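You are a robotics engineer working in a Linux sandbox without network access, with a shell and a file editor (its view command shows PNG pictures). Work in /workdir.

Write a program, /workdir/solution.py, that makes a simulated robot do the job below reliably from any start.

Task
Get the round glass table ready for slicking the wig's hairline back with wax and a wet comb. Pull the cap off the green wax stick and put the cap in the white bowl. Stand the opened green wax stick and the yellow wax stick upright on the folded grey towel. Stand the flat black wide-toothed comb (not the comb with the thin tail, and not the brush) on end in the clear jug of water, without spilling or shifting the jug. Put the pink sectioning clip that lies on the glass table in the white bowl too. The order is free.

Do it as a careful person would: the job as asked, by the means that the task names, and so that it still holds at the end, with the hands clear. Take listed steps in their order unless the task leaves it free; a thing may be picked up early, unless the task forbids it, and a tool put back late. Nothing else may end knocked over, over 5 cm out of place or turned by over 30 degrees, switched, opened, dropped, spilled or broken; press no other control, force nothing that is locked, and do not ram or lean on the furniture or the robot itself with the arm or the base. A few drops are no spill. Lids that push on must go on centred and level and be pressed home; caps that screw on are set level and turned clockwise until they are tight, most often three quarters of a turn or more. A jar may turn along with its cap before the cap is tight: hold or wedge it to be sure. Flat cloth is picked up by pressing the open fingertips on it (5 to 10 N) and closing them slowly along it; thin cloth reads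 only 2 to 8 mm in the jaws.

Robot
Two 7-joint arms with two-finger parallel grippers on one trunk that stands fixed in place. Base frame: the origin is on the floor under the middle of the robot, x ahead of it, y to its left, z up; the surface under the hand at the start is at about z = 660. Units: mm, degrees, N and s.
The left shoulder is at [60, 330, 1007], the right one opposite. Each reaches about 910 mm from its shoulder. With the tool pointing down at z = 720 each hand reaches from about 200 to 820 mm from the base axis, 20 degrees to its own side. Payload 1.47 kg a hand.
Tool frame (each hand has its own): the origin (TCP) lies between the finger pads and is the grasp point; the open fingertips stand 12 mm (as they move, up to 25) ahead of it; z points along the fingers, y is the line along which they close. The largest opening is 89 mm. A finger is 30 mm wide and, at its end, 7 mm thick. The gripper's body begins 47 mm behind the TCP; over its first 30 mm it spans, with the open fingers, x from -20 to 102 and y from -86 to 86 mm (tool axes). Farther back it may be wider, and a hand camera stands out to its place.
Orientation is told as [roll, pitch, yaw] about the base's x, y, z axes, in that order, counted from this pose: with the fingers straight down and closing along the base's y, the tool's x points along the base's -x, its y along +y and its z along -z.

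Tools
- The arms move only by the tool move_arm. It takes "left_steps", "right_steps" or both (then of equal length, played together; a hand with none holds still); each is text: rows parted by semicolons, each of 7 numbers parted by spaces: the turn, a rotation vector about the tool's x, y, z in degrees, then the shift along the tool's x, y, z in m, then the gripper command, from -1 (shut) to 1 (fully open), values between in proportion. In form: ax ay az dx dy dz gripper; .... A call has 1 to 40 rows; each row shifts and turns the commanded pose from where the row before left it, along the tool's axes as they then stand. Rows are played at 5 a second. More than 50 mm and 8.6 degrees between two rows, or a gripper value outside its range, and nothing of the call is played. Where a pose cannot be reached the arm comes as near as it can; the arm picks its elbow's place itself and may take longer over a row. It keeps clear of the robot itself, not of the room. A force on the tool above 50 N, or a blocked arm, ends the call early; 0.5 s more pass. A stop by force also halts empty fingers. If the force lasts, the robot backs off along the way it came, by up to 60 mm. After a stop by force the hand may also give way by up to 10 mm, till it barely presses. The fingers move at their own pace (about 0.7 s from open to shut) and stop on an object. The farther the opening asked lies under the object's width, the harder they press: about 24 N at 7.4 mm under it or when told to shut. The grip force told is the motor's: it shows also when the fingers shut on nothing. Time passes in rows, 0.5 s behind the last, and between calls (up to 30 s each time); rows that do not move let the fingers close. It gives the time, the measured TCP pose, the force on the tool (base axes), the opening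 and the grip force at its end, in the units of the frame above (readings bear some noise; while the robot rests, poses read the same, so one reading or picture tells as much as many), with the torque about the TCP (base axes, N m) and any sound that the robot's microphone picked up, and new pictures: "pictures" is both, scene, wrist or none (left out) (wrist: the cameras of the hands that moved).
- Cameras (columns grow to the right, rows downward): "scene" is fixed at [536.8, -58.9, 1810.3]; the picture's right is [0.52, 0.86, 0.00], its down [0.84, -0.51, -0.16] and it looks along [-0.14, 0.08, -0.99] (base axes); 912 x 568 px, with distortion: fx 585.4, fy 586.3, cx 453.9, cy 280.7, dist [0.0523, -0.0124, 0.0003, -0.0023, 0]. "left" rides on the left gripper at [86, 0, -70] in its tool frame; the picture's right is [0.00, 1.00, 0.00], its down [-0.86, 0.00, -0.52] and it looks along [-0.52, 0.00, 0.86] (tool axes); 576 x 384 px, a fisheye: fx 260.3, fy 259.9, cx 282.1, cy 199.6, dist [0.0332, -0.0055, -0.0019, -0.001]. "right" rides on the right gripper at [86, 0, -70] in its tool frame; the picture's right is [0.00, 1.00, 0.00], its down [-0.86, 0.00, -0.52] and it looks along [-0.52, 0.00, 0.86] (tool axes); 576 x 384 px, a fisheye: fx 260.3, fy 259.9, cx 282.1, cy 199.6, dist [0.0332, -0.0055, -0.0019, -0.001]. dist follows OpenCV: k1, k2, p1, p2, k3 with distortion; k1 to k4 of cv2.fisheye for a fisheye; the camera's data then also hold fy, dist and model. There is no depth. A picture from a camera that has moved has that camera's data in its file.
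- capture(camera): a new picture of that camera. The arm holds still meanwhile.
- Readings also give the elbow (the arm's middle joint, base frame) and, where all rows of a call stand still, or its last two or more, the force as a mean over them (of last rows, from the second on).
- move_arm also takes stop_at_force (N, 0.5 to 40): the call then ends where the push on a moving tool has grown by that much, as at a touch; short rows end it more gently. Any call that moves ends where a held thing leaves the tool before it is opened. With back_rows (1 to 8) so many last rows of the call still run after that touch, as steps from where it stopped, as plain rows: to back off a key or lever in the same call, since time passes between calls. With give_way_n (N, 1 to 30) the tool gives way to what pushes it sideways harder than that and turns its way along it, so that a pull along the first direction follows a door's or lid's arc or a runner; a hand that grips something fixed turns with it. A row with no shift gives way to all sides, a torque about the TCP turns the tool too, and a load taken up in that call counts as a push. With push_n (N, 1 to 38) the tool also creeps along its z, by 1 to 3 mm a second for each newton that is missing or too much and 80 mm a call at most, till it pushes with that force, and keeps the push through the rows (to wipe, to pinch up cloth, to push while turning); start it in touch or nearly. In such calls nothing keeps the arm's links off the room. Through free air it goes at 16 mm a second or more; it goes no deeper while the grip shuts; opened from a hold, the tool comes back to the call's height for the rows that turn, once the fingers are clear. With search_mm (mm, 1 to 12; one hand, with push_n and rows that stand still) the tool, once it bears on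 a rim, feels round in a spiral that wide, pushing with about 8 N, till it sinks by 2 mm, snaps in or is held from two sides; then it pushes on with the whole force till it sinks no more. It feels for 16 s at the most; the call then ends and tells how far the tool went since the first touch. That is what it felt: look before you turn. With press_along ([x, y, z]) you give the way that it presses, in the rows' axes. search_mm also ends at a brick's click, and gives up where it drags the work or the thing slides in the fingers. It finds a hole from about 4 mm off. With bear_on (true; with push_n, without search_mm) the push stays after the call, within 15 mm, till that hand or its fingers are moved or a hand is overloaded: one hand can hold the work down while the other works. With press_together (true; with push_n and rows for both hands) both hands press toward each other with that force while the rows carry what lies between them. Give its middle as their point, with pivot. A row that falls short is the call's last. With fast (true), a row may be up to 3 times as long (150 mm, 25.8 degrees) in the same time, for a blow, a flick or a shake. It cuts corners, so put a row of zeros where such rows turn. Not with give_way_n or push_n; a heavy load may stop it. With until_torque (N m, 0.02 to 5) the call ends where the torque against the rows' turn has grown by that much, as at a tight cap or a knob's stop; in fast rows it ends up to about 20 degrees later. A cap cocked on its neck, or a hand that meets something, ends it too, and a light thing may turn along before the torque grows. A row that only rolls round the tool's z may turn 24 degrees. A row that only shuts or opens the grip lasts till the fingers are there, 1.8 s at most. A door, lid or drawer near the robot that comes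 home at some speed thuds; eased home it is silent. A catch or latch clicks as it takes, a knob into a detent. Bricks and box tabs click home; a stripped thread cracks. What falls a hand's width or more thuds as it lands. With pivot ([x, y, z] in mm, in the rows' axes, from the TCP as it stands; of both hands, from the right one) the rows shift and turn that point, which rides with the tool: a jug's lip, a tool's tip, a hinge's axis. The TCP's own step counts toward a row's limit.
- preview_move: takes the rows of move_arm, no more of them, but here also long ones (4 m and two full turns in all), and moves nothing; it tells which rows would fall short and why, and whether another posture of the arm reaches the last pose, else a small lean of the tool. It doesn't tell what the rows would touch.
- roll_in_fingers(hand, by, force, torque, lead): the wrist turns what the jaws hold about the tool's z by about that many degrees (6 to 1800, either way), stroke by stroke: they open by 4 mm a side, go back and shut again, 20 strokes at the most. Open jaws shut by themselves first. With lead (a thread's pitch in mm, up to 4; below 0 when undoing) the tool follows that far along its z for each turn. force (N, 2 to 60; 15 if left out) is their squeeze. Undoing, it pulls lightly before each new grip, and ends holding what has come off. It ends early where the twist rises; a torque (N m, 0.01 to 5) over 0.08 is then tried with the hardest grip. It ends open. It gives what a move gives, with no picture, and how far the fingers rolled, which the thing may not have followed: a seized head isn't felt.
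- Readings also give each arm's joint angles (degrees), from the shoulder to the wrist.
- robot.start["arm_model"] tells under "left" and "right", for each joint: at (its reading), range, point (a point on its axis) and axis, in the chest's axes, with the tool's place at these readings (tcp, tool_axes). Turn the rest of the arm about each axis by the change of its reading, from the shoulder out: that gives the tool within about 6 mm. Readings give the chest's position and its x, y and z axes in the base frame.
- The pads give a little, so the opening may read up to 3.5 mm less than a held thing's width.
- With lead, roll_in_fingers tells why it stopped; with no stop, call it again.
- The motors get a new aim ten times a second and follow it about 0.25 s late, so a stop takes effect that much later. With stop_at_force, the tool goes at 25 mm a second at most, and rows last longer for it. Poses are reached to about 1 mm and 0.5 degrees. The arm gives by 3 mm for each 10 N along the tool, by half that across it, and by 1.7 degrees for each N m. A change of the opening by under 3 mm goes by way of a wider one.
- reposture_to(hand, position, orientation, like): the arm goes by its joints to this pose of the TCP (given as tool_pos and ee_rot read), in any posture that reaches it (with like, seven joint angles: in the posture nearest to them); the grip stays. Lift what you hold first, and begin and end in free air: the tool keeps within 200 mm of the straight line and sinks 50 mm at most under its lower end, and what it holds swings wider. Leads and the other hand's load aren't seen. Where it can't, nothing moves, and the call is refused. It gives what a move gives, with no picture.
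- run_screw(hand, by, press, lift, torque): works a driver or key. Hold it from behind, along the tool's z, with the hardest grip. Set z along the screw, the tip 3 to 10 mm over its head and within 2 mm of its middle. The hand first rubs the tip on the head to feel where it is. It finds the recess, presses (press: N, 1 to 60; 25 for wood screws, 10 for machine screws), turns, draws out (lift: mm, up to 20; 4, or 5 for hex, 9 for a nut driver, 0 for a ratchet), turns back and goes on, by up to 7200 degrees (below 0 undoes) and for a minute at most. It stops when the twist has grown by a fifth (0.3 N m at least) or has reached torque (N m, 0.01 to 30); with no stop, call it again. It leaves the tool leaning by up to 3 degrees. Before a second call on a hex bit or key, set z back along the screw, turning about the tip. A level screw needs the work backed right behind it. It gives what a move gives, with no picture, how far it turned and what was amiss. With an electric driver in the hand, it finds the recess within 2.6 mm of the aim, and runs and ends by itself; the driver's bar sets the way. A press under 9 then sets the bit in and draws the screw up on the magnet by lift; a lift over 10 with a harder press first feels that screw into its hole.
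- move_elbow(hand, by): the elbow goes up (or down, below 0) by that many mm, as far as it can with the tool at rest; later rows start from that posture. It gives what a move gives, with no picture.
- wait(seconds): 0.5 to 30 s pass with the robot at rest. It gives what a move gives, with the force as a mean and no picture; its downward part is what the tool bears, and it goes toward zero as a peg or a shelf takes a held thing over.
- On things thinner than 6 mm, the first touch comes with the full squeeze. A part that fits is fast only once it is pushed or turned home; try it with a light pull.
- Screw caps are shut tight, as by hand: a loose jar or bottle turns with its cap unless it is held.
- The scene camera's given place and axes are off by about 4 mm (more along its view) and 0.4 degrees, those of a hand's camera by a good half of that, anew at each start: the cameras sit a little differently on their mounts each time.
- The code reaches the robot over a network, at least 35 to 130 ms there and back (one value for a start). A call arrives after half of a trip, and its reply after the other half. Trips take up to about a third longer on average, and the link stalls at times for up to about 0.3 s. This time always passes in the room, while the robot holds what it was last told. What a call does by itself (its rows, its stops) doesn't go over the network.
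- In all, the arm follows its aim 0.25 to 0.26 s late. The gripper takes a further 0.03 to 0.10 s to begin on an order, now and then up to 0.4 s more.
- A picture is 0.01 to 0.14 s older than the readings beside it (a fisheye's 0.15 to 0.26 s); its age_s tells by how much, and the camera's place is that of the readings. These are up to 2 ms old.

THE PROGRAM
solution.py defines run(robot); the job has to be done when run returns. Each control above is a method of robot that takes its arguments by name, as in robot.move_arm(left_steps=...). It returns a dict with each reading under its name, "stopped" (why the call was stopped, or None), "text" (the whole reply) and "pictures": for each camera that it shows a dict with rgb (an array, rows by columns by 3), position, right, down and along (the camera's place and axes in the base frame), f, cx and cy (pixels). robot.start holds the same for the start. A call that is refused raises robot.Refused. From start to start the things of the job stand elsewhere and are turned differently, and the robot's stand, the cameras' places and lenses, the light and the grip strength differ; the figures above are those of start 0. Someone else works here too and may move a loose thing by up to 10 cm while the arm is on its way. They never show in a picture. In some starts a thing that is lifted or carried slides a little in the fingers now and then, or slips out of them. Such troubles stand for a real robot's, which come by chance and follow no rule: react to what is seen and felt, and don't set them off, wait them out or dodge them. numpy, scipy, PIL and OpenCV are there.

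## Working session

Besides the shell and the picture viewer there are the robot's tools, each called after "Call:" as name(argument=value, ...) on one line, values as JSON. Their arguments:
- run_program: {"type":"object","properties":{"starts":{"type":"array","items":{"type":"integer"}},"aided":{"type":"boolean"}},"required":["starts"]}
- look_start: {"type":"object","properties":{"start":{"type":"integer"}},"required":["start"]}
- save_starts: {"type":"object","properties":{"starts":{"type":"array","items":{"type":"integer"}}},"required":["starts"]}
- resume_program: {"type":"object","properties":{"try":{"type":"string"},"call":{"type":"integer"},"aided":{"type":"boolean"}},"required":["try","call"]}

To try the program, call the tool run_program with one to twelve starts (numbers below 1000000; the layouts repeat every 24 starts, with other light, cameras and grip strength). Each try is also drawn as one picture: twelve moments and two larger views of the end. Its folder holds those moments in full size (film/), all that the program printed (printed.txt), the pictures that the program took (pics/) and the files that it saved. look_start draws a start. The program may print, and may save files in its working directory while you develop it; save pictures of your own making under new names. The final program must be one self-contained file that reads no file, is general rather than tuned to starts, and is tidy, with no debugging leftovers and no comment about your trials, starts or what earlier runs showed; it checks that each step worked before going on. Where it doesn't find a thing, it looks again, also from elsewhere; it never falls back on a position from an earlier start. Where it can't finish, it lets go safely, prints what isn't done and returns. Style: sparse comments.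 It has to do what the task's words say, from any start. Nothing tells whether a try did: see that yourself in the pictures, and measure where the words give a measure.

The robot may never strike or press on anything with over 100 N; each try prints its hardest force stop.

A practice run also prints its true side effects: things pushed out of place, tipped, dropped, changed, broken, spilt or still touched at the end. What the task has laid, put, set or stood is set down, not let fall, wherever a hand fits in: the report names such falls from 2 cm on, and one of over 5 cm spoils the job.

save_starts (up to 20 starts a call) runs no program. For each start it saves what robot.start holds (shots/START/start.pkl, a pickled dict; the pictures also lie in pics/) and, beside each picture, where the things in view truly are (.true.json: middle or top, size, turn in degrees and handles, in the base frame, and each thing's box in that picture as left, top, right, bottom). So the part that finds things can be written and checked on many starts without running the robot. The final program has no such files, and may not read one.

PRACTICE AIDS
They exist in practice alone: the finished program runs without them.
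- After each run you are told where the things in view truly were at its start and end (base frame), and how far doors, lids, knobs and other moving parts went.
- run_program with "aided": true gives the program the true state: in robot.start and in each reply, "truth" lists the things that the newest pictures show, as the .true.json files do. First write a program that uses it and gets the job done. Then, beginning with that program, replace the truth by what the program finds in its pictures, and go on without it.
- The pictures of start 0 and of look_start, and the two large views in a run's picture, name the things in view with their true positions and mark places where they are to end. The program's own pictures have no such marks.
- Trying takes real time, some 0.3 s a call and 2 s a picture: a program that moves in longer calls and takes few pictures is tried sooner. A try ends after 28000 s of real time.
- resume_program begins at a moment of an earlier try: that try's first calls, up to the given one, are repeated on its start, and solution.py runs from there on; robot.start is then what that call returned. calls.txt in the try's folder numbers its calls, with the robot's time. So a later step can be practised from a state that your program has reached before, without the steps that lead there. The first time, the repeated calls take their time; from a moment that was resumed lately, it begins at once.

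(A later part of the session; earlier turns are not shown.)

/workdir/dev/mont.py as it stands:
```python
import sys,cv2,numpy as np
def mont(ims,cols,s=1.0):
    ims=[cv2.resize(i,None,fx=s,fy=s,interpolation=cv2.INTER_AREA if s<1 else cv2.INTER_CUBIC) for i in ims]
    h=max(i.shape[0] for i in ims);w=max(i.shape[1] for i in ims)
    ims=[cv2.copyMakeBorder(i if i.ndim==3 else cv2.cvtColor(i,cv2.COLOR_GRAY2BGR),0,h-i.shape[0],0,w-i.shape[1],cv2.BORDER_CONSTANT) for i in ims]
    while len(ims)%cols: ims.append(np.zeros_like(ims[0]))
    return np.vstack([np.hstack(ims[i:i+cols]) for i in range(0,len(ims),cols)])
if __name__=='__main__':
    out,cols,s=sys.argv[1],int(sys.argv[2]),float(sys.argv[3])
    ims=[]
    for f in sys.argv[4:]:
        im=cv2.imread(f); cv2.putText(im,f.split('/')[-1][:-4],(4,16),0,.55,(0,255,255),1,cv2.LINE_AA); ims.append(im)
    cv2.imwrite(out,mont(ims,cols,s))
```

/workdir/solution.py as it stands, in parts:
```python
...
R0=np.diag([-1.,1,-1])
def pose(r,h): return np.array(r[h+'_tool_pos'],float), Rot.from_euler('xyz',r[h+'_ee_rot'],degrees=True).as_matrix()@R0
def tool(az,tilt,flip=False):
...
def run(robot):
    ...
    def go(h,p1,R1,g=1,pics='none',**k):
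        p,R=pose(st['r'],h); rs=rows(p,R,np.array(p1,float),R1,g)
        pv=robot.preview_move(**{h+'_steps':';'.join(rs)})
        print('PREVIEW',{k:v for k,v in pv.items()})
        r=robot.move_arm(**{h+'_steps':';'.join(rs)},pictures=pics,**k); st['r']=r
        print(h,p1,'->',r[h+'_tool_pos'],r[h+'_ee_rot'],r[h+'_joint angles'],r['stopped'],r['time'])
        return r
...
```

View /workdir/out/a.png

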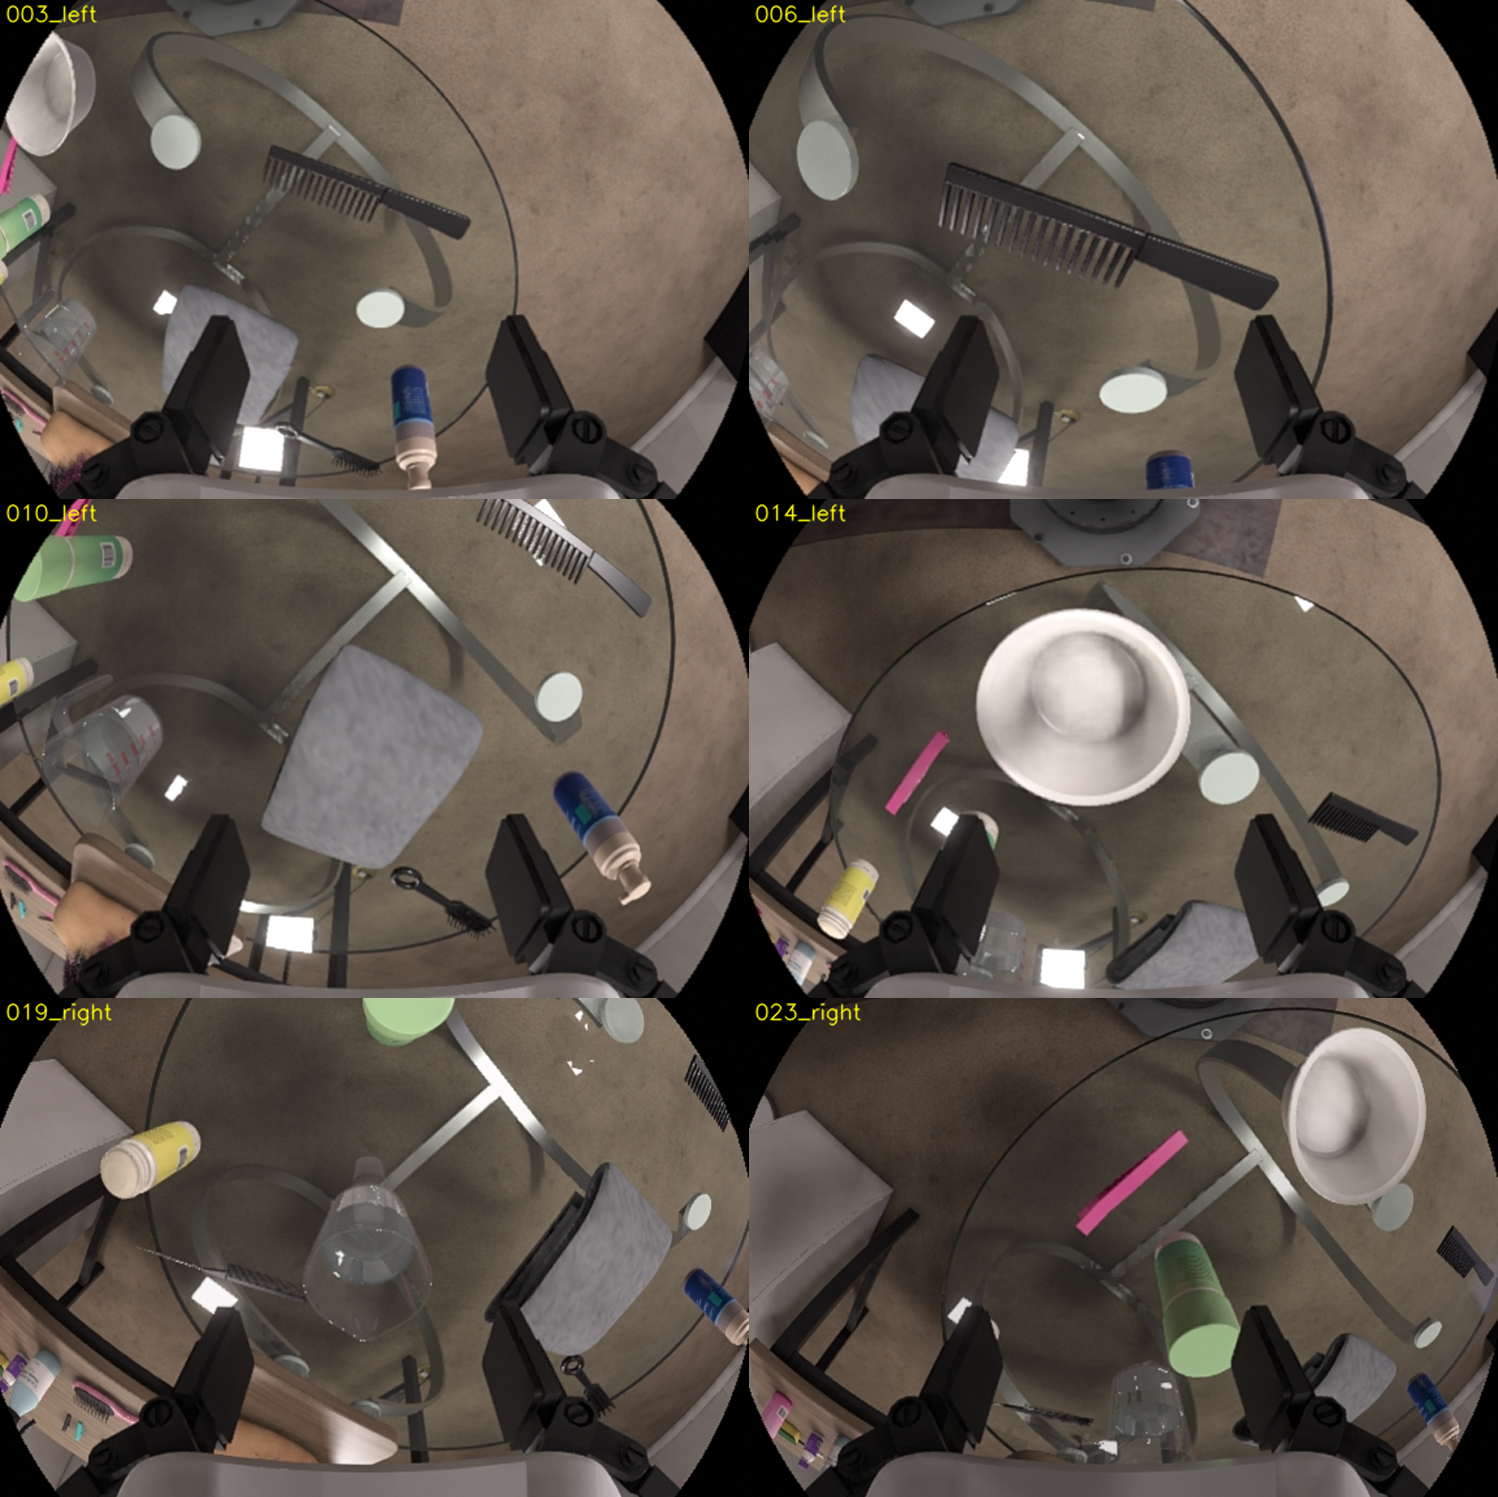

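View /workdir/out/b.png

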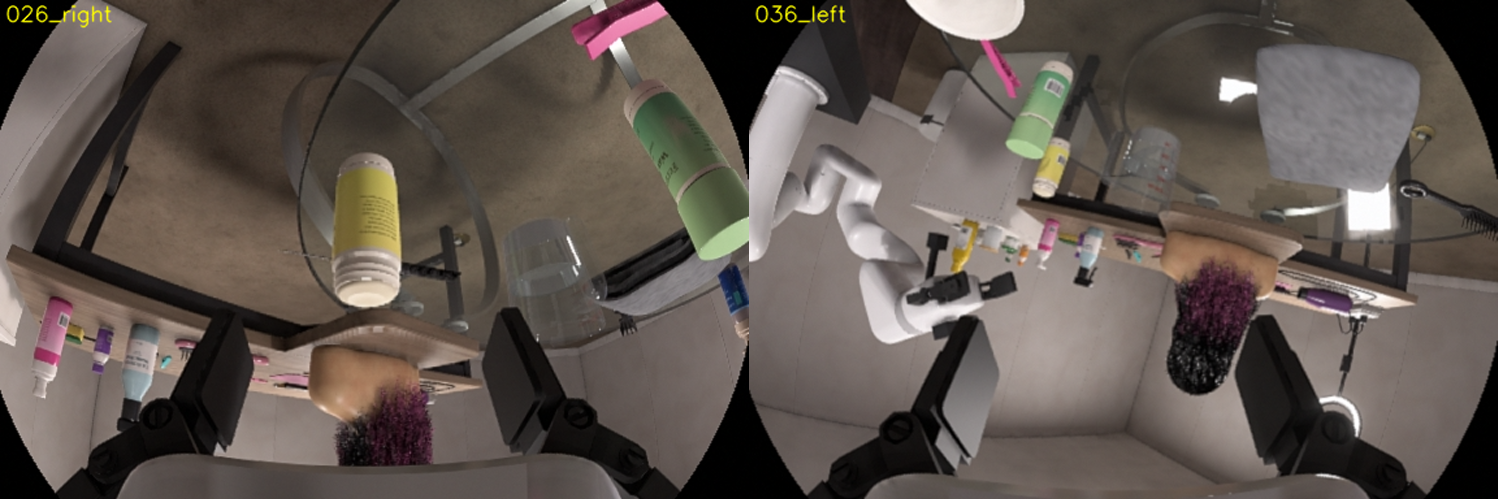

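```bash
cd /workdir; cat > dev/cam.py <<'E'
import json,cv2,numpy as np
def load(path):
    d=json.load(open(path[:-4]+'.json')); d['rgb']=cv2.imread(path)[...,::-1].copy(); return d
def project(c,P):
    Q=(np.asarray(P,float)-c['position'])@np.array([c['right'],c['down'],c['along']]).T
    x,y,z=Q[...,0],Q[...,1],Q[...,2]; k=c['dist']
    if c['model']=='fisheye':
        r=np.hypot(x,y)+1e-9; t=np.arctan2(r,z); t2=t*t
        s=t*(1+t2*(k[0]+t2*(k[1]+t2*(k[2]+t2*k[3]))))/r; u,v=x*s,y*s
    else:
        x,y=x/z,y/z; r2=x*x+y*y; s=1+r2*(k[0]+r2*(k[1]+r2*k[4]))
        u=x*s+2*k[2]*x*y+k[3]*(r2+2*x*x); v=y*s+k[2]*(r2+2*y*y)+2*k[3]*x*y
    return np.stack([u*c['f']+c['cx'],v*c['fy']+c['cy']],-1)
def plane(c,o,a,b,ha,hb,res,grid=10):
    A,B=np.meshgrid(np.arange(-ha,ha+1e-6,res),np.arange(-hb,hb+1e-6,res))
    uv=project(c,np.array(o)+A[...,None]*np.array(a)+B[...,None]*np.array(b)).astype(np.float32)
    im=cv2.remap(c['rgb'],uv[...,0],uv[...,1],cv2.INTER_CUBIC)[...,::-1].copy()
    if grid:
        ov=im.copy()
        for t in np.arange(-(ha//grid)*grid,ha+1,grid): cv2.line(ov,(int(round((t+ha)/res)),0),(int(round((t+ha)/res)),im.shape[0]),(0,255,255) if t%(5*grid)==0 else (255,255,0),1)
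        for t in np.arange(-(hb//grid)*grid,hb+1,grid): cv2.line(ov,(0,int(round((t+hb)/res))),(im.shape[1],int(round((t+hb)/res))),(0,255,255) if t%(5*grid)==0 else (255,255,0),1)
        im=cv2.addWeighted(im,.8,ov,.2,0)
    return im
E
cat > dev/m1.py <<'E'
from cam import *; from mont import mont
P='runs/003_start0/pics/'
a=np.radians(-112); u=[np.cos(a),np.sin(a),0]; v=[np.sin(a),-np.cos(a),0]
i1=plane(load(P+'006_left.png'),[483,334,666],u,v,120,40,.2)
i2=plane(load('shots/2/pics/000_scene.png'),[0,0,740],[0,1,0],[1,0,0],600,250,1,50)
i3=plane(load('shots/19/pics/000_scene.png'),[0,0,740],[0,1,0],[1,0,0],600,250,1,50)
cv2.imwrite('out/a.png',np.vstack([i1,i2,i3]))
E
python3 dev/m1.py
```

```text
(no output)
```

View /workdir/out/a.png

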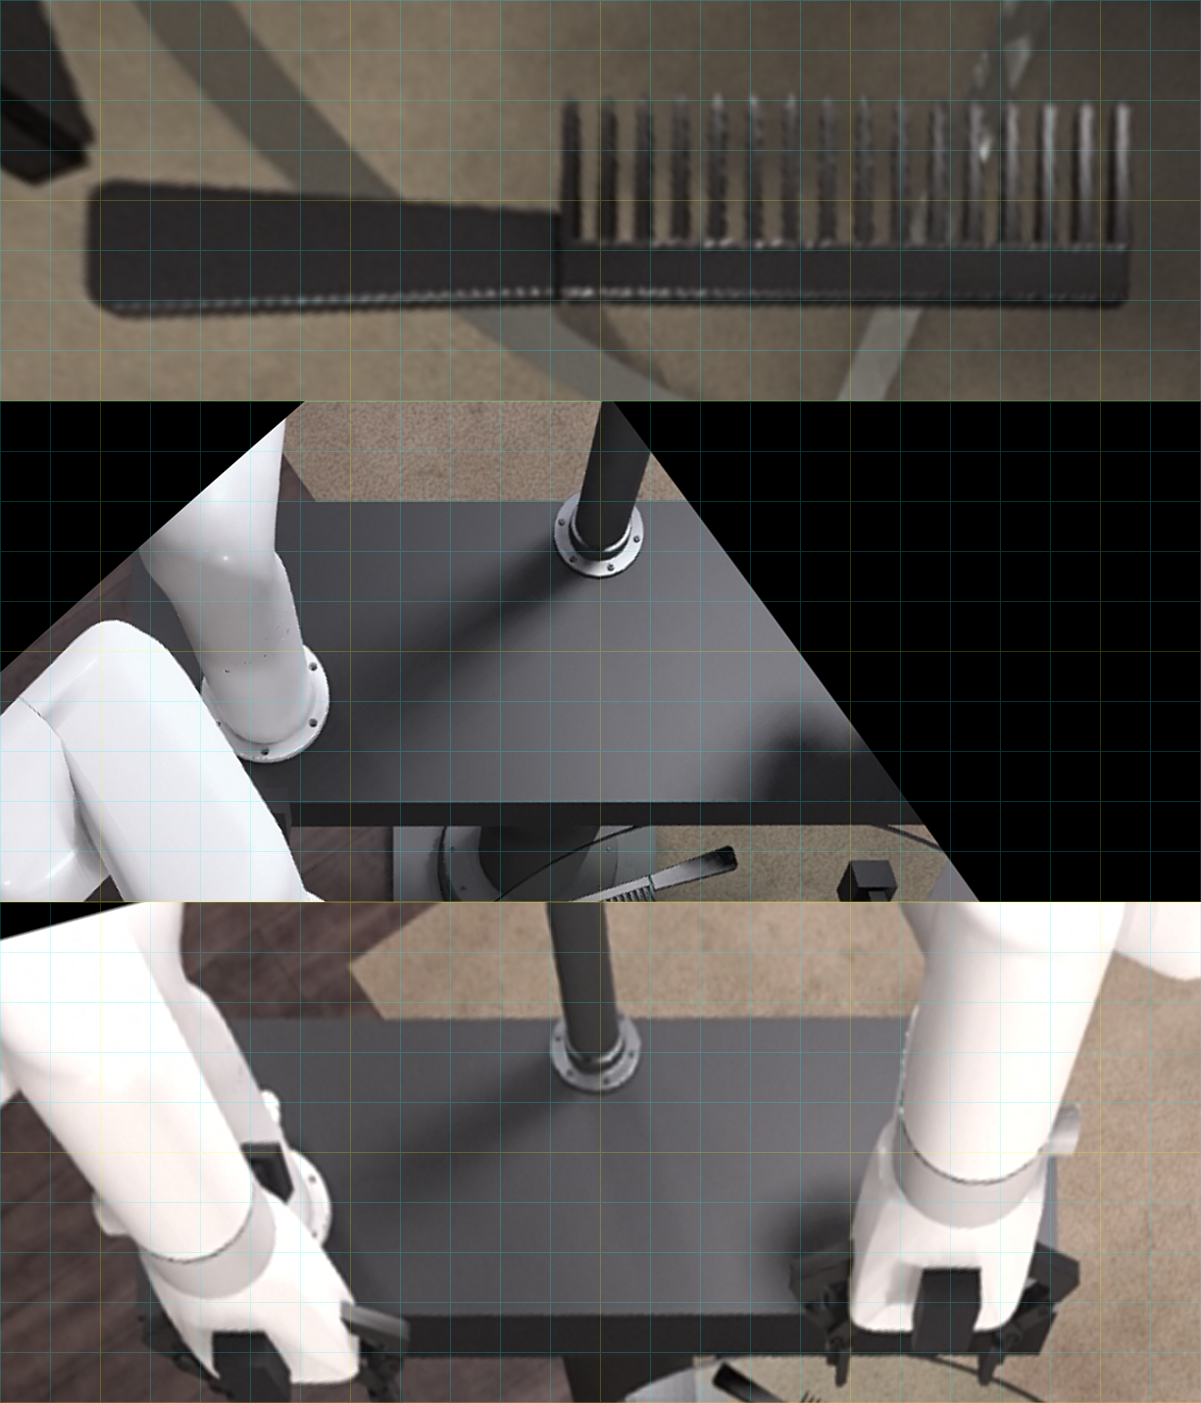

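```bash
cd /workdir; cat > dev/kin0.py <<'E'
import numpy as np
from scipy.spatial.transform import Rotation as Rot
DOWN=np.diag([1.,-1,-1]); R0=np.diag([-1.,1,-1])
def rz(a):
    a=np.radians(a);c,s=np.cos(a),np.sin(a);o,z=np.ones_like(c),np.zeros_like(c)
    return np.stack([c,-s,z,s,c,z,z,z,o],-1).reshape(np.shape(a)+(3,3))
def ry(a):
    a=np.radians(a);c,s=np.cos(a),np.sin(a);o,z=np.ones_like(c),np.zeros_like(c)
    return np.stack([c,z,s,z,o,z,-s,z,c],-1).reshape(np.shape(a)+(3,3))
def tool(az,tilt,flip=False): return rz(az)@ry(-tilt)@DOWN@rz(180*flip)
UP_,FORE,WR,TL=np.array([52.5,0,293]),np.array([-77.5,0,342.5]),np.array([-76.,0,97]),149.8
LIM=np.array([[-175.0, 175.0], [-116.0, 118.0], [-175.0, 175.0], [-3.0, 181.0], [-175.0, 175.0], [-95.0, 178.0], [-175.0, 175.0]])
def wrap(a): return (a+180)%360-180
class Arm:
    def __init__(s,h):
        s.s=-1 if h=='left' else 1; s.S=np.array([60,-330*s.s,1007.])
    def fk(s,q):
        q=np.asarray(q,float);R=[rz(s.s*q[...,0])]
        for j in range(1,7): R.append(R[-1]@(ry(q[...,j]) if j%2 else rz(s.s*q[...,j])))
        E=s.S+R[2]@UP_;W=E+R[3]@FORE;F=W+R[5]@WR;P=F+R[6][...,2]*TL
        S=np.broadcast_to(s.S,E.shape)
        ax=np.stack([R[j][...,1] if j%2 else s.s*R[j][...,2] for j in range(7)],-2)
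        return np.stack([S,S,S,E,W,W,F],-2),ax,P,R[6]@rz(180),R
    def ik(s,p,Rt,step=5):
        q7=np.arange(-170,171,step,dtype=float)
        R6=Rt@rz(180)@rz(-s.s*q7);v=p-Rt[:,2]*TL-R6@WR-s.S
        a,b=np.linalg.norm(UP_),np.linalg.norm(FORE)
        with np.errstate(invalid='ignore'):
            q4=np.degrees(np.arctan2(UP_[0],UP_[2])-np.arctan2(FORE[0],FORE[2])+np.arccos(((v*v).sum(-1)-a*a-b*b)/(2*a*b)))
            v4=ry(-q4)@UP_+FORE;v6=np.einsum('nji,nj->ni',R6,v);out=[]
            for sg in(1,-1):
                q6=wrap(np.degrees(-np.arctan2(v6[:,0],v6[:,2])+sg*np.arccos(v4[:,2]/np.hypot(v6[:,0],v6[:,2]))))
                v5=np.einsum('nij,nj->ni',ry(q6),v6);a5=np.degrees(np.arctan2(0,v4[:,0])-np.arctan2(v5[:,1],v5[:,0]))
                R3=R6@ry(-q6)@rz(-a5)@ry(-q4)
                for t in(1,-1):
                    q2=t*np.degrees(np.arccos(R3[:,2,2]));a1=np.degrees(np.arctan2(t*R3[:,1,2],t*R3[:,0,2]));a3=np.degrees(np.arctan2(t*R3[:,2,1],-t*R3[:,2,0]))
                    out.append(np.stack([s.s*a1,q2,s.s*a3,q4,wrap(s.s*a5),q6,q7],-1))
            q=np.concatenate(out)
            return q[((q>LIM[:,0]+3)&(q<LIM[:,1]-3)).all(1)]
    def track(s,q,p,R):
        q=np.array(q,float);_,_,p0,R0_,_=s.fk(q);w=Rot.from_matrix(R@R0_.T).as_rotvec()
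        for t in np.linspace(0,1,41)[1:]:
            O,A,P,Rt,_=s.fk(q)
            J=np.concatenate([np.cross(A,P-O),A*200],-1).T
            e=np.r_[p0+(p-p0)*t-P,200*Rot.from_matrix(Rot.from_rotvec(w*t).as_matrix()@R0_@Rt.T).as_rotvec()]
            q+=np.degrees(J.T@np.linalg.solve(J@J.T+25*np.eye(6),e))
        return q
def pose(r,h): return np.array(r[h+'_tool_pos'],float), Rot.from_euler('xyz',r[h+'_ee_rot'],degrees=True).as_matrix()@R0
def euler(R): return [float(v) for v in Rot.from_matrix(R@R0).as_euler('xyz',degrees=True)]
def rows(p,R,p1,R1,g,step=40,turn=8):
    w=Rot.from_matrix(R.T@R1).as_rotvec()
    n=int(max(1,np.ceil(np.linalg.norm(p1-p)/step),np.ceil(np.degrees(np.linalg.norm(w))/turn)))
    return [' '.join('%.5f'%v for v in [*np.degrees(w/n),*((R@Rot.from_rotvec(w*i/n).as_matrix()).T@(p1-p)/n/1000),g]) for i in range(n)]
class B:
    def __init__(s,robot):
        s.robot=robot;s.r=robot.start;s.A={h:Arm(h) for h in('left','right')};s.g={'left':1,'right':1}
        s.T={t['name']:t for t in robot.start.get('truth',[])}
    def c(s,n): return np.array(s.T[n]['centre'])
    def say(s,tag,h):
        r=s.r;print(tag,h[0],r[h+'_tool_pos'],r[h+'_ee_rot'],'q',[round(v) for v in r[h+'_joint angles']],'F',r[h+'_force'],'gap',r[h+'_finger_gap'],r[h+'_grasp_force'],r['stopped'] or '',r['time'],[l for l in r['text'].split('\n') if not l.startswith(('left_','right_','chest','time')) and 'joints allow' not in l])
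    def go(s,h,p1,R1=None,g=None,step=40,still=0,cmp=False,**k):
        p,R=pose(s.r,h);R1=R if R1 is None else R1;p1=np.array(p1,float)
        if g is not None: s.g[h]=g
        if cmp: print('   minnorm',np.round(s.A[h].track(s.r[h+'_joint angles'],p1,R1)))
        rs=rows(p,R,p1,R1,s.g[h],step)+['0 0 0 0 0 0 %f'%s.g[h]]*still
        s.r=s.robot.move_arm(**{h+'_steps':';'.join(rs)},**k);s.say('go',h)
    def grip(s,h,g,n=2):
        s.g[h]=g;s.r=s.robot.move_arm(**{h+'_steps':';'.join(['0 0 0 0 0 0 %f'%g]*n)});s.say('grip',h)
    def jump(s,h,p,R):
        q=s.A[h].ik(np.array(p,float),R);O=s.A[h].fk(q)[0]
        m=np.minimum(q-LIM[:,0],LIM[:,1]-q);cost=(np.maximum(0,60-m)**2).sum(1)/30-O[:,3,2]/10+np.abs(q[:,[2,4]]).sum(1)/10
        q=q[np.argmin(cost)];print('   like',np.round(q))
        s.r=s.robot.reposture_to(hand=h,position=[float(v) for v in p],orientation=euler(R),like=[float(v) for v in q]);s.say('jump',h)
    def cap(s,c):
        r=s.robot.capture(camera=c);s.T.update({t['name']:t for t in r.get('truth',[])});return r
E
python3 - <<'E'
import sys;sys.path.insert(0,'dev')
from kin0 import *
for h,q in(('left',[48.6,-16.18,-10.55,117.88,-2.99,78.06,-140.93]),('right',[97.97,-55.09,-71.13,113.7,-50.9,90.73,-142.07])):
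    a=Arm(h);_,_,P,R,_=a.fk(q);print(P,euler(R));Q=a.ik(P,R);print(len(Q),np.abs(a.fk(Q)[2]-P).max(),np.abs(a.fk(Q)[3]-R).max())
E
cat dev/kin0.py > solution.py; cat >> solution.py <<'E'
def run(robot):
    b=B(robot)
    b.jump('right',[400,-300,1000],tool(0,0))
    b.jump('left',[400,300,1000],tool(0,0))
    b.go('left',[600,300,1000],cmp=True); b.grip('left',1); b.r=robot.wait(seconds=1); b.say('wait','left')
    b.go('left',[600,100,900],tool(-30,20),cmp=True,still=3)
    b.go('left',[600,100,900],tool(-30,60),cmp=True,still=3)
    b.go('left',[400,300,900],tool(60,0),cmp=True,still=3)
    b.go('left',[260,200,800],tool(60,0),cmp=True,still=3)
    b.go('left',[400,300,1000],tool(0,0),cmp=True,still=3)
    b.jump('left',[500,150,1000],tool(-30,20))
    b.jump('right',[480,-150,1050],tool(90,0)); b.cap('left')
    b.jump('left',[500,150,1050],tool(-90,60)@rz(0))
    b.jump('right',[500,-150,1000],tool(0,0)); b.cap('left')
    b.grip('right',-0.0); b.cap('left');b.grip('right',-1); b.cap('left');b.cap('right');b.grip('right',1)
    b.go('right',[500,-150,1000],tool(90,0),still=3); b.cap('left')
    b.go('right',[500,-150,900],tool(0,0),still=3); b.cap('left')
E
```

```text
[ 380.08743053   94.33170694 1060.81005252] [0.002905297676371398, 0.0024549264901169497, -0.00835099822544924]
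67 4.547473508864641e-13 7.373116873987673e-16
[ 507.79589308 -342.12965974  995.0773703 ] [0.0026352434936207604, -0.004034159425198418, -0.016892517358144007]
67 5.684341886080801e-13 8.859558052465299e-16
```

Call:
run_program(starts=[0], aided=true)

```text
start 0: the program ran to its end; ended at 50 s after 26 calls; force stops 0; side effects: none; picture: runs/004_start0/film.png
truly, at the start (base frame, mm): green hair wax stick middle [467.0, -113.0, 718.0], turned 45.0 degrees; tint bowl middle [326.0, 6.0, 689.0], turned -144.0 degrees; folded hand towel middle [715.0, 132.0, 687.0], turned 153.0 degrees; yellow hair wax stick middle [565.0, -322.0, 718.0], turned 23.0 degrees; wide-tooth comb middle [483.0, 334.0, 663.0], turned -112.0 degrees; water jug middle [647.0, -135.0, 717.0], turned 179.0 degrees; sectioning clip middle [397.0, -158.0, 665.0], turned 133.0 degrees; yellow stick wax middle [565.0, -322.0, 760.0], slid to 8.0 (shut 0.0, open 8.0); wax stick cap middle [467.0, -113.0, 766.0], turned 45.0 degrees; yellow wax stick twist base middle [565.0, -322.0, 666.0], turned to 540.0 degrees (shut 0.0, open 540.0); pink clip jaw middle [397.0, -158.0, 672.0], turned to -0.0 degrees (shut 0.0, open 28.0); green wax stick twist base middle [467.0, -113.0, 666.0], turned to -0.0 degrees (shut 0.0, open 540.0); tail comb middle [714.0, -311.0, 662.0], turned 70.0 degrees
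truly, at the end (base frame, mm): green hair wax stick middle [467.0, -113.0, 718.0], turned 45.0 degrees; tint bowl middle [326.0, 6.0, 689.0], turned -144.0 degrees; folded hand towel middle [715.0, 132.0, 687.0], turned 153.0 degrees; yellow hair wax stick middle [565.0, -322.0, 718.0], turned 23.0 degrees; wide-tooth comb middle [483.0, 334.0, 663.0], turned -112.0 degrees; water jug middle [647.0, -135.0, 717.0], turned 179.0 degrees; sectioning clip middle [397.0, -158.0, 665.0], turned 133.0 degrees; wax stick cap middle [467.0, -113.0, 766.0], turned 45.0 degrees; yellow stick wax middle [565.0, -322.0, 760.0], slid to 8.0 (shut 0.0, open 8.0); green wax stick twist base middle [467.0, -113.0, 666.0], turned to -0.0 degrees (shut 0.0, open 540.0); pink clip jaw middle [397.0, -158.0, 672.0], turned to -0.0 degrees (shut 0.0, open 28.0); yellow wax stick twist base middle [565.0, -322.0, 666.0], turned to 540.0 degrees (shut 0.0, open 540.0); tail comb middle [714.0, -311.0, 662.0], turned 70.0 degrees; foam mousse pump middle [744.0, 388.0, 821.0], slid to -0.0 (shut 0.0, open 13.0)
truly, parts that move: yellow stick wax slides from 0 (shut) to 8 (open) mm: 8 at the start, 8 to 8 on the way, 8 at the end; yellow wax stick twist base turns from 0 (shut) to 540 (open) degrees: 540 at the start, 540 to 540 on the way, 540 at the end; pink clip jaw turns from 0 (shut) to 28 (open) degrees: -0 at the start, -0 to -0 on the way, -0 at the end; green wax stick twist base turns from 0 (shut) to 540 (open) degrees: -0 at the start, -0 to -0 on the way, -0 at the end; foam mousse pump slides from 0 (shut) to 13 (open) mm: -0 at the start, -0 to -0 on the way, -0 at the end
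0.7] [0.0, -0.4, -179.9] q [5, 13, -3, 95, 1, 72, 3] F [0.4, 0.1, -0.1] gap 88.8 0.0  9.1 []
grip l [599.8, 300.8, 999.5] [0.0, -0.3, -179.9] q [5, 13, -2, 96, 1, 72, 3] F [0.8, 0.6, 0.0] gap 88.8 0.1  10.1 []
wait l [599.8, 300.9, 999.5] [0.0, -0.3, -179.9] q [5, 13, -2, 96, 1, 72, 3] F [0.4, -0.1, -0.1] gap 88.8 0.0  11.7 []
   minnorm [ 15.  15.   8. 117.   1.  28.  -9.]
go l [600.6, 100.0, 900.9] [0.0, 20.1, 149.9] q [14, 15, 8, 117, 1, 28, -9] F [1.1, -0.7, 0.4] gap 88.8 0.0  14.1 []
   minnorm [-23.  30.  48. 140.   5. -41. -27.]
go l [600.3, 100.1, 899.8] [0.1, 60.1, 150.1] q [-24, 31, 50, 140, 6, -41, -29] F [-0.6, 1.2, 0.7] gap 88.8 0.0  16.3 []
   minnorm [ -31.   11.   41.  118.  171.  -54. -105.]
go l [399.9, 298.6, 899.8] [-0.1, 0.0, -119.9] q [-35, 12, 46, 118, 170, -54, -104] F [0.1, 0.2, -0.1] gap 88.8 0.2  20.6 []
   minnorm [-19.   5.  55. 145. 172. -32. -78.]
go l [259.8, 201.6, 800.8] [-0.1, 0.0, -119.9] q [-20, 5, 55, 145, 173, -32, -78] F [0.5, 0.2, -0.2] gap 88.8 0.0  22.9 []
   minnorm [ -34.    4.   42.  108.  177.  -69. -172.]
go l [398.5, 298.7, 998.8] [0.0, 0.2, 179.7] q [-66, 36, 101, 112, 144, -79, -135] F [0.0, 0.2, 0.1] gap 88.8 0.1  25.9 []
   like [ 27. -13.  -6. 132.   2.  41. -10.]
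jump l [499.9, 150.3, 999.9] [0.2, 19.9, 150.1] q [27, -13, -5, 132, 3, 42, -10] F [0.0, -0.2, 0.0] gap 88.8 0.1  29.9 []
   like [ 50.  -5. -26. 108.  -2.  76. -65.]
jump r [480.1, -149.4, 1050.1] [-0.1, 0.0, -89.8] q [46, -5, -22, 108, -2, 76, -66] F [-0.3, -1.1, 0.2] gap 88.8 0.1  32.0 []
   like [  53.   -6.  -54.  123.   59.   74. -115.]
jump l [500.2, 150.3, 1049.9] [-0.4, 59.9, 89.8] q [51, -6, -52, 123, 59, 74, -115] F [0.3, -0.9, 0.3] gap 88.8 0.1  34.9 []
   like [-68.  -3.  89. 111.   3.  69.  20.]
jump r [499.9, -149.6, 1000.3] [-0.1, -0.1, 179.8] q [-66, -1, 88, 111, 1, 69, 22] F [0.2, 0.1, -0.1] gap 88.8 0.1  37.9 []
grip r [500.0, -149.8, 1000.4] [-0.1, -0.1, 179.9] q [-66, -1, 88, 111, 1, 69, 22] F [-0.3, 0.6, -0.8] gap 43.8 0.2  39.5 []
grip r [500.0, -149.8, 1000.4] [-0.1, -0.1, 179.9] q [-66, -1, 88, 111, 1, 69, 22] F [-0.3, -0.8, 0.2] gap 0.0 19.4  41.0 []
grip r [500.0, -149.8, 1000.4] [-0.1, -0.1, 179.9] q [-66, -1, 88, 111, 1, 69, 22] F [1.0, -0.2, -0.7] gap 88.8 0.1  43.0 []
go r [500.3, -150.2, 1000.4] [0.0, 0.0, -90.0] q [-61, 27, 96, 110, -28, 75, -47] F [-0.1, -0.5, -0.2] gap 88.8 0.1  46.5 []
go r [500.0, -149.4, 899.1] [0.1, -0.1, -179.8] q [-42, 14, 67, 121, -16, 54, 34] F [0.4, -0.1, -0.8] gap 88.8 0.0  50.2 []
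```

```bash
cd /workdir; R=runs/004_start0; head -6 $R/printed.txt; ls $R/pics | grep png; python3 dev/mont.py out/a.png 2 1.3 $(ls $R/pics/*.png | tail -7 | grep -v 000_ | head -7 | sed -n '1p;2p;4p;5p;6p;7p')
```

```text
   like [  5. -26.   0. 137.   0.  70.   5.]
jump r [400.2, -299.7, 999.7] [0.0, -0.1, -179.9] q [5, -26, 0, 137, 0, 70, 5] F [1.1, 0.0, 0.0] gap 88.8 0.0  3.7 []
   like [  5. -26.   0. 137.   0.  70.   5.]
jump l [399.8, 300.3, 1000.2] [0.3, 0.0, 179.8] q [6, -26, -1, 137, 0, 70, 5] F [-0.3, 0.4, -0.1] gap 88.8 0.0  7.3 []
   minnorm [ 6. 13. -3. 96.  1. 72.  2.]
go l [600.9, 301.5, 1000.7] [0.0, -0.4, -179.9] q [5, 13, -3, 95, 1, 72, 3] F [0.4, 0.1, -0.1] gap 88.8 0.0  9.1 []
000_left.png
000_right.png
000_scene.png
018_left.png
022_left.png
024_left.png
026_left.png
027_right.png
031_left.png
033_left.png
```

View /workdir/out/a.png

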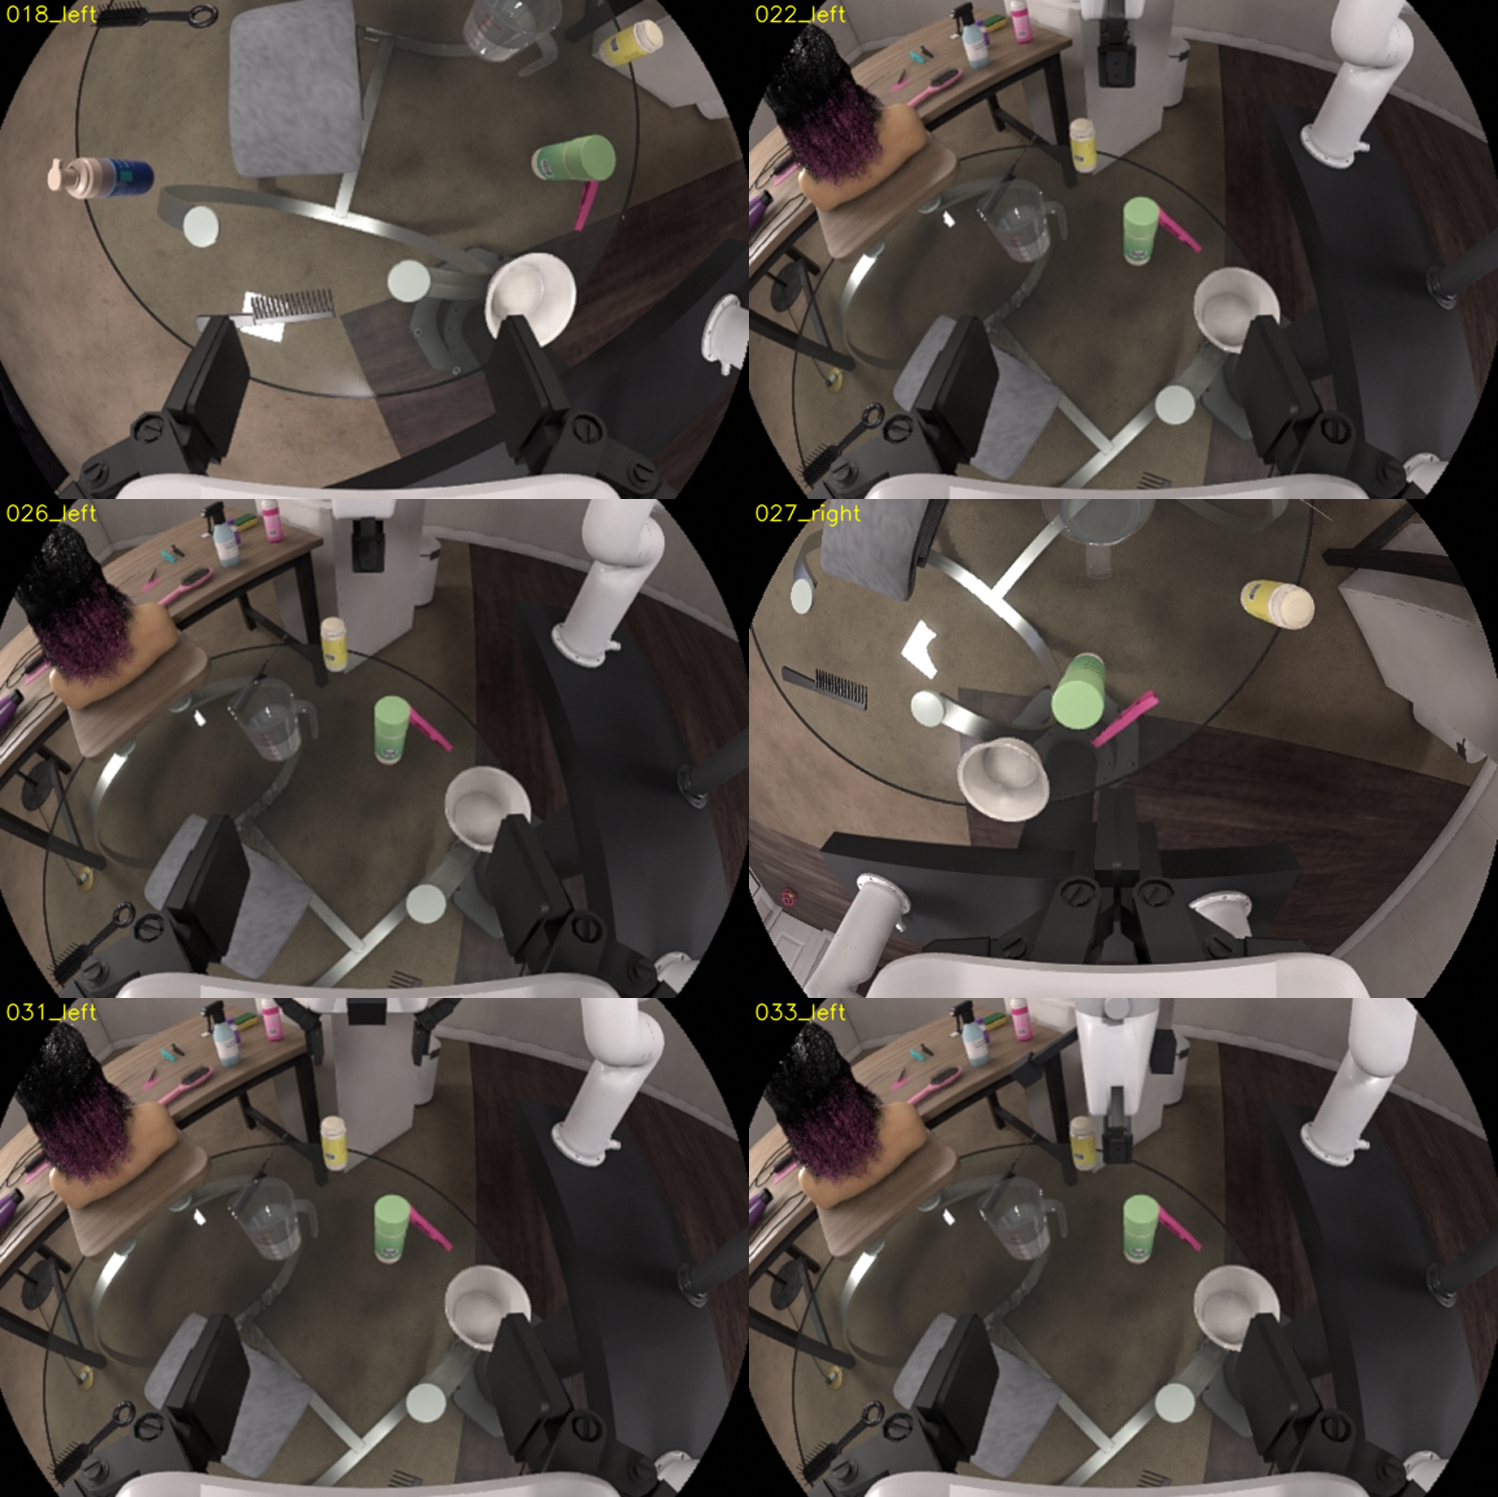

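```bash
cd /workdir; cat > dev/m1.py <<'E'
from cam import *; from mont import mont
P='runs/004_start0/pics/';P3='runs/003_start0/pics/'
def side(c,o,ha,hb,res):
    d=np.array(o,float)-c['position'];d[2]=0;d/=np.linalg.norm(d)
    return plane(c,o,[d[1],-d[0],0],[0,0,-1],ha,hb,res)
ims=[plane(load(P+'033_left.png'),[500,-150,950],[-1,0,0],[0,0,-1],120,100,.5),
 side(load(P3+'026_right.png'),[647,-135,710],80,80,.4),
 side(load(P3+'026_right.png'),[565,-322,710],60,80,.4),
 side(load(P3+'036_left.png'),[467,-113,710],60,80,.4),
 plane(load(P3+'019_right.png'),[647,-135,775],[1,0,0],[0,1,0],90,80,.4),
 plane(load(P3+'014_left.png'),[326,6,717],[1,0,0],[0,1,0],80,80,.4),
 plane(load(P3+'014_left.png'),[326,6,666],[1,0,0],[0,1,0],80,80,.4),
 plane(load(P3+'019_right.png'),[647,-135,662],[1,0,0],[0,1,0],90,80,.4),
 plane(load(P3+'026_right.png'),[397,-158,670],[np.cos(2.32),np.sin(2.32),0],[0,0,-1],70,30,.3),
 ]
cv2.imwrite('out/a.png',mont(ims,3))
E
python3 dev/m1.py
```

```text
(no output)
```

View /workdir/out/a.png

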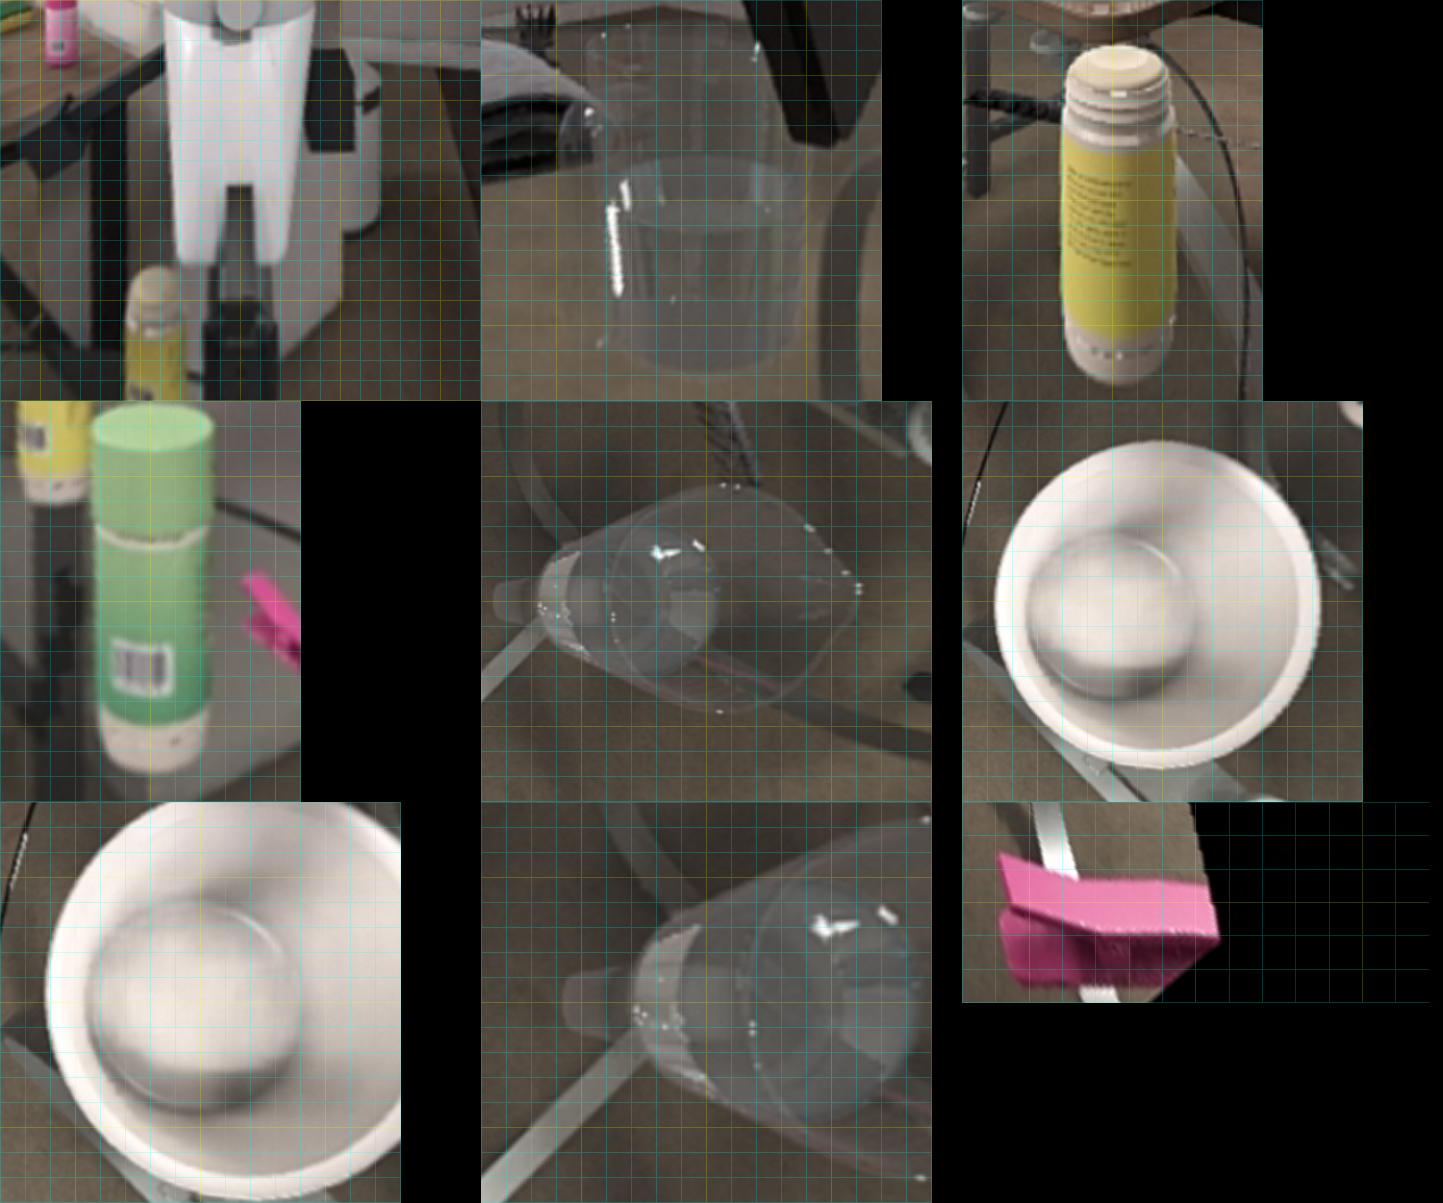

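```bash
cd /workdir; cat dev/kin0.py > solution.py; cat >> solution.py <<'E'
def G(gap): return gap/44.4-1
def run(robot):
    b=B(robot); Z=np.array([0,0,1.])
    def tr(*ns):
        b.cap('scene')
        for n in ns: print('  TRUE',n,{k:v for k,v in b.T[n].items() if k in('centre','yaw','tilt','foot_top_z','now')})
    b.jump('right',[400,-300,1000],tool(0,0))
    b.jump('left',[400,300,1000],tool(0,0))
    # green
    g=b.c('green hair wax stick'); RB=tool(-80,72); pB=np.array([g[0],g[1],720])-7*RB[:,2]
    b.jump('left',pB-70*RB[:,2]+120*Z,RB); b.go('left',pB-70*RB[:,2],RB,still=2); b.cap('left')
    b.go('left',pB,RB,step=15,still=2); b.grip('left',-1); b.cap('left')
    RA=tool(100,30,True); pA=np.array([g[0],g[1],773])-5*RA[:,2]
    b.jump('right',pA-70*RA[:,2]+60*Z,RA); b.go('right',pA-50*RA[:,2],RA,still=2); b.cap('right'); b.go('right',pA,RA,step=15,still=2); b.grip('right',-1); b.say('','left')
    b.cap('right');b.cap('left'); tr('wax stick cap','green hair wax stick')
    for k in (2,4,6,8,11,15,25,45):
        b.go('right',pA+k*Z,RA,step=2,still=1); print('      left F',b.r['left_force'],b.r['left_finger_gap'])
    b.cap('right');b.cap('left'); tr('wax stick cap','green hair wax stick')
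    b.go('right',pA+100*Z-60*RA[:,2],RA)
    b.go('right',[380,-250,950],tool(100,30,True))
    b.go('left',pB+150*Z,RB,still=3); b.cap('left')
    t=b.c('folded hand towel'); R2=tool(-20,72); p2=np.array([t[0]-35,t[1]+20,718+60])-7*R2[:,2]
    b.go('left',p2+90*Z,R2,still=2); b.cap('left'); b.go('left',p2+15*Z,R2,still=2)
    b.go('left',p2-25*Z,R2,step=3,stop_at_force=3); b.grip('left',-1,3); tr('green hair wax stick','folded hand towel')
    b.grip('left',G(54)); b.grip('left',1); b.go('left',p2-70*R2[:,2],R2,step=15); b.cap('left'); b.go('left',p2-70*R2[:,2]+150*Z,R2); tr('green hair wax stick','folded hand towel')
    # cap
    w=b.c('tint bowl'); R3=tool(130,20,True); p3=np.array([w[0],w[1],666+28.])
    b.go('right',p3+150*Z,R3,still=2); b.cap('right'); b.go('right',p3+30*Z,R3,still=2); b.go('right',p3-15*Z,R3,step=3,stop_at_force=3); tr('wax stick cap','tint bowl')
    b.grip('right',G(56)); b.go('right',p3+150*Z,R3,step=20,still=2); b.cap('right'); tr('wax stick cap','tint bowl')
    # yellow
    y=b.c('yellow hair wax stick'); R4=tool(0,40); p4=np.array([y[0],y[1],732])-5*R4[:,2]
    b.grip('right',1);b.jump('right',p4-70*R4[:,2]+100*Z,R4); b.go('right',p4-70*R4[:,2],R4,still=2); b.cap('right'); b.go('right',p4,R4,step=15,still=2); b.grip('right',-1); b.cap('right')
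    b.go('right',p4+150*Z,R4,still=3)
    R5=tool(35,40); p5=np.array([t[0]+25,t[1]-35,718+72])-5*R5[:,2]
    b.go('right',p5+90*Z,R5,still=2); b.cap('right'); b.go('right',p5+15*Z,R5,still=2); b.go('right',p5-25*Z,R5,step=3,stop_at_force=3); b.grip('right',-1,3)
    b.grip('right',G(54)); b.grip('right',1); b.go('right',p5-70*R5[:,2],R5,step=15); b.cap('right'); b.go('right',p5-70*R5[:,2]+100*Z,R5); tr('yellow hair wax stick','green hair wax stick','folded hand towel')
    b.r=robot.wait(seconds=10); tr('yellow hair wax stick','green hair wax stick','folded hand towel')
    print('.'*2500)
E
```

```text
(no output)
```

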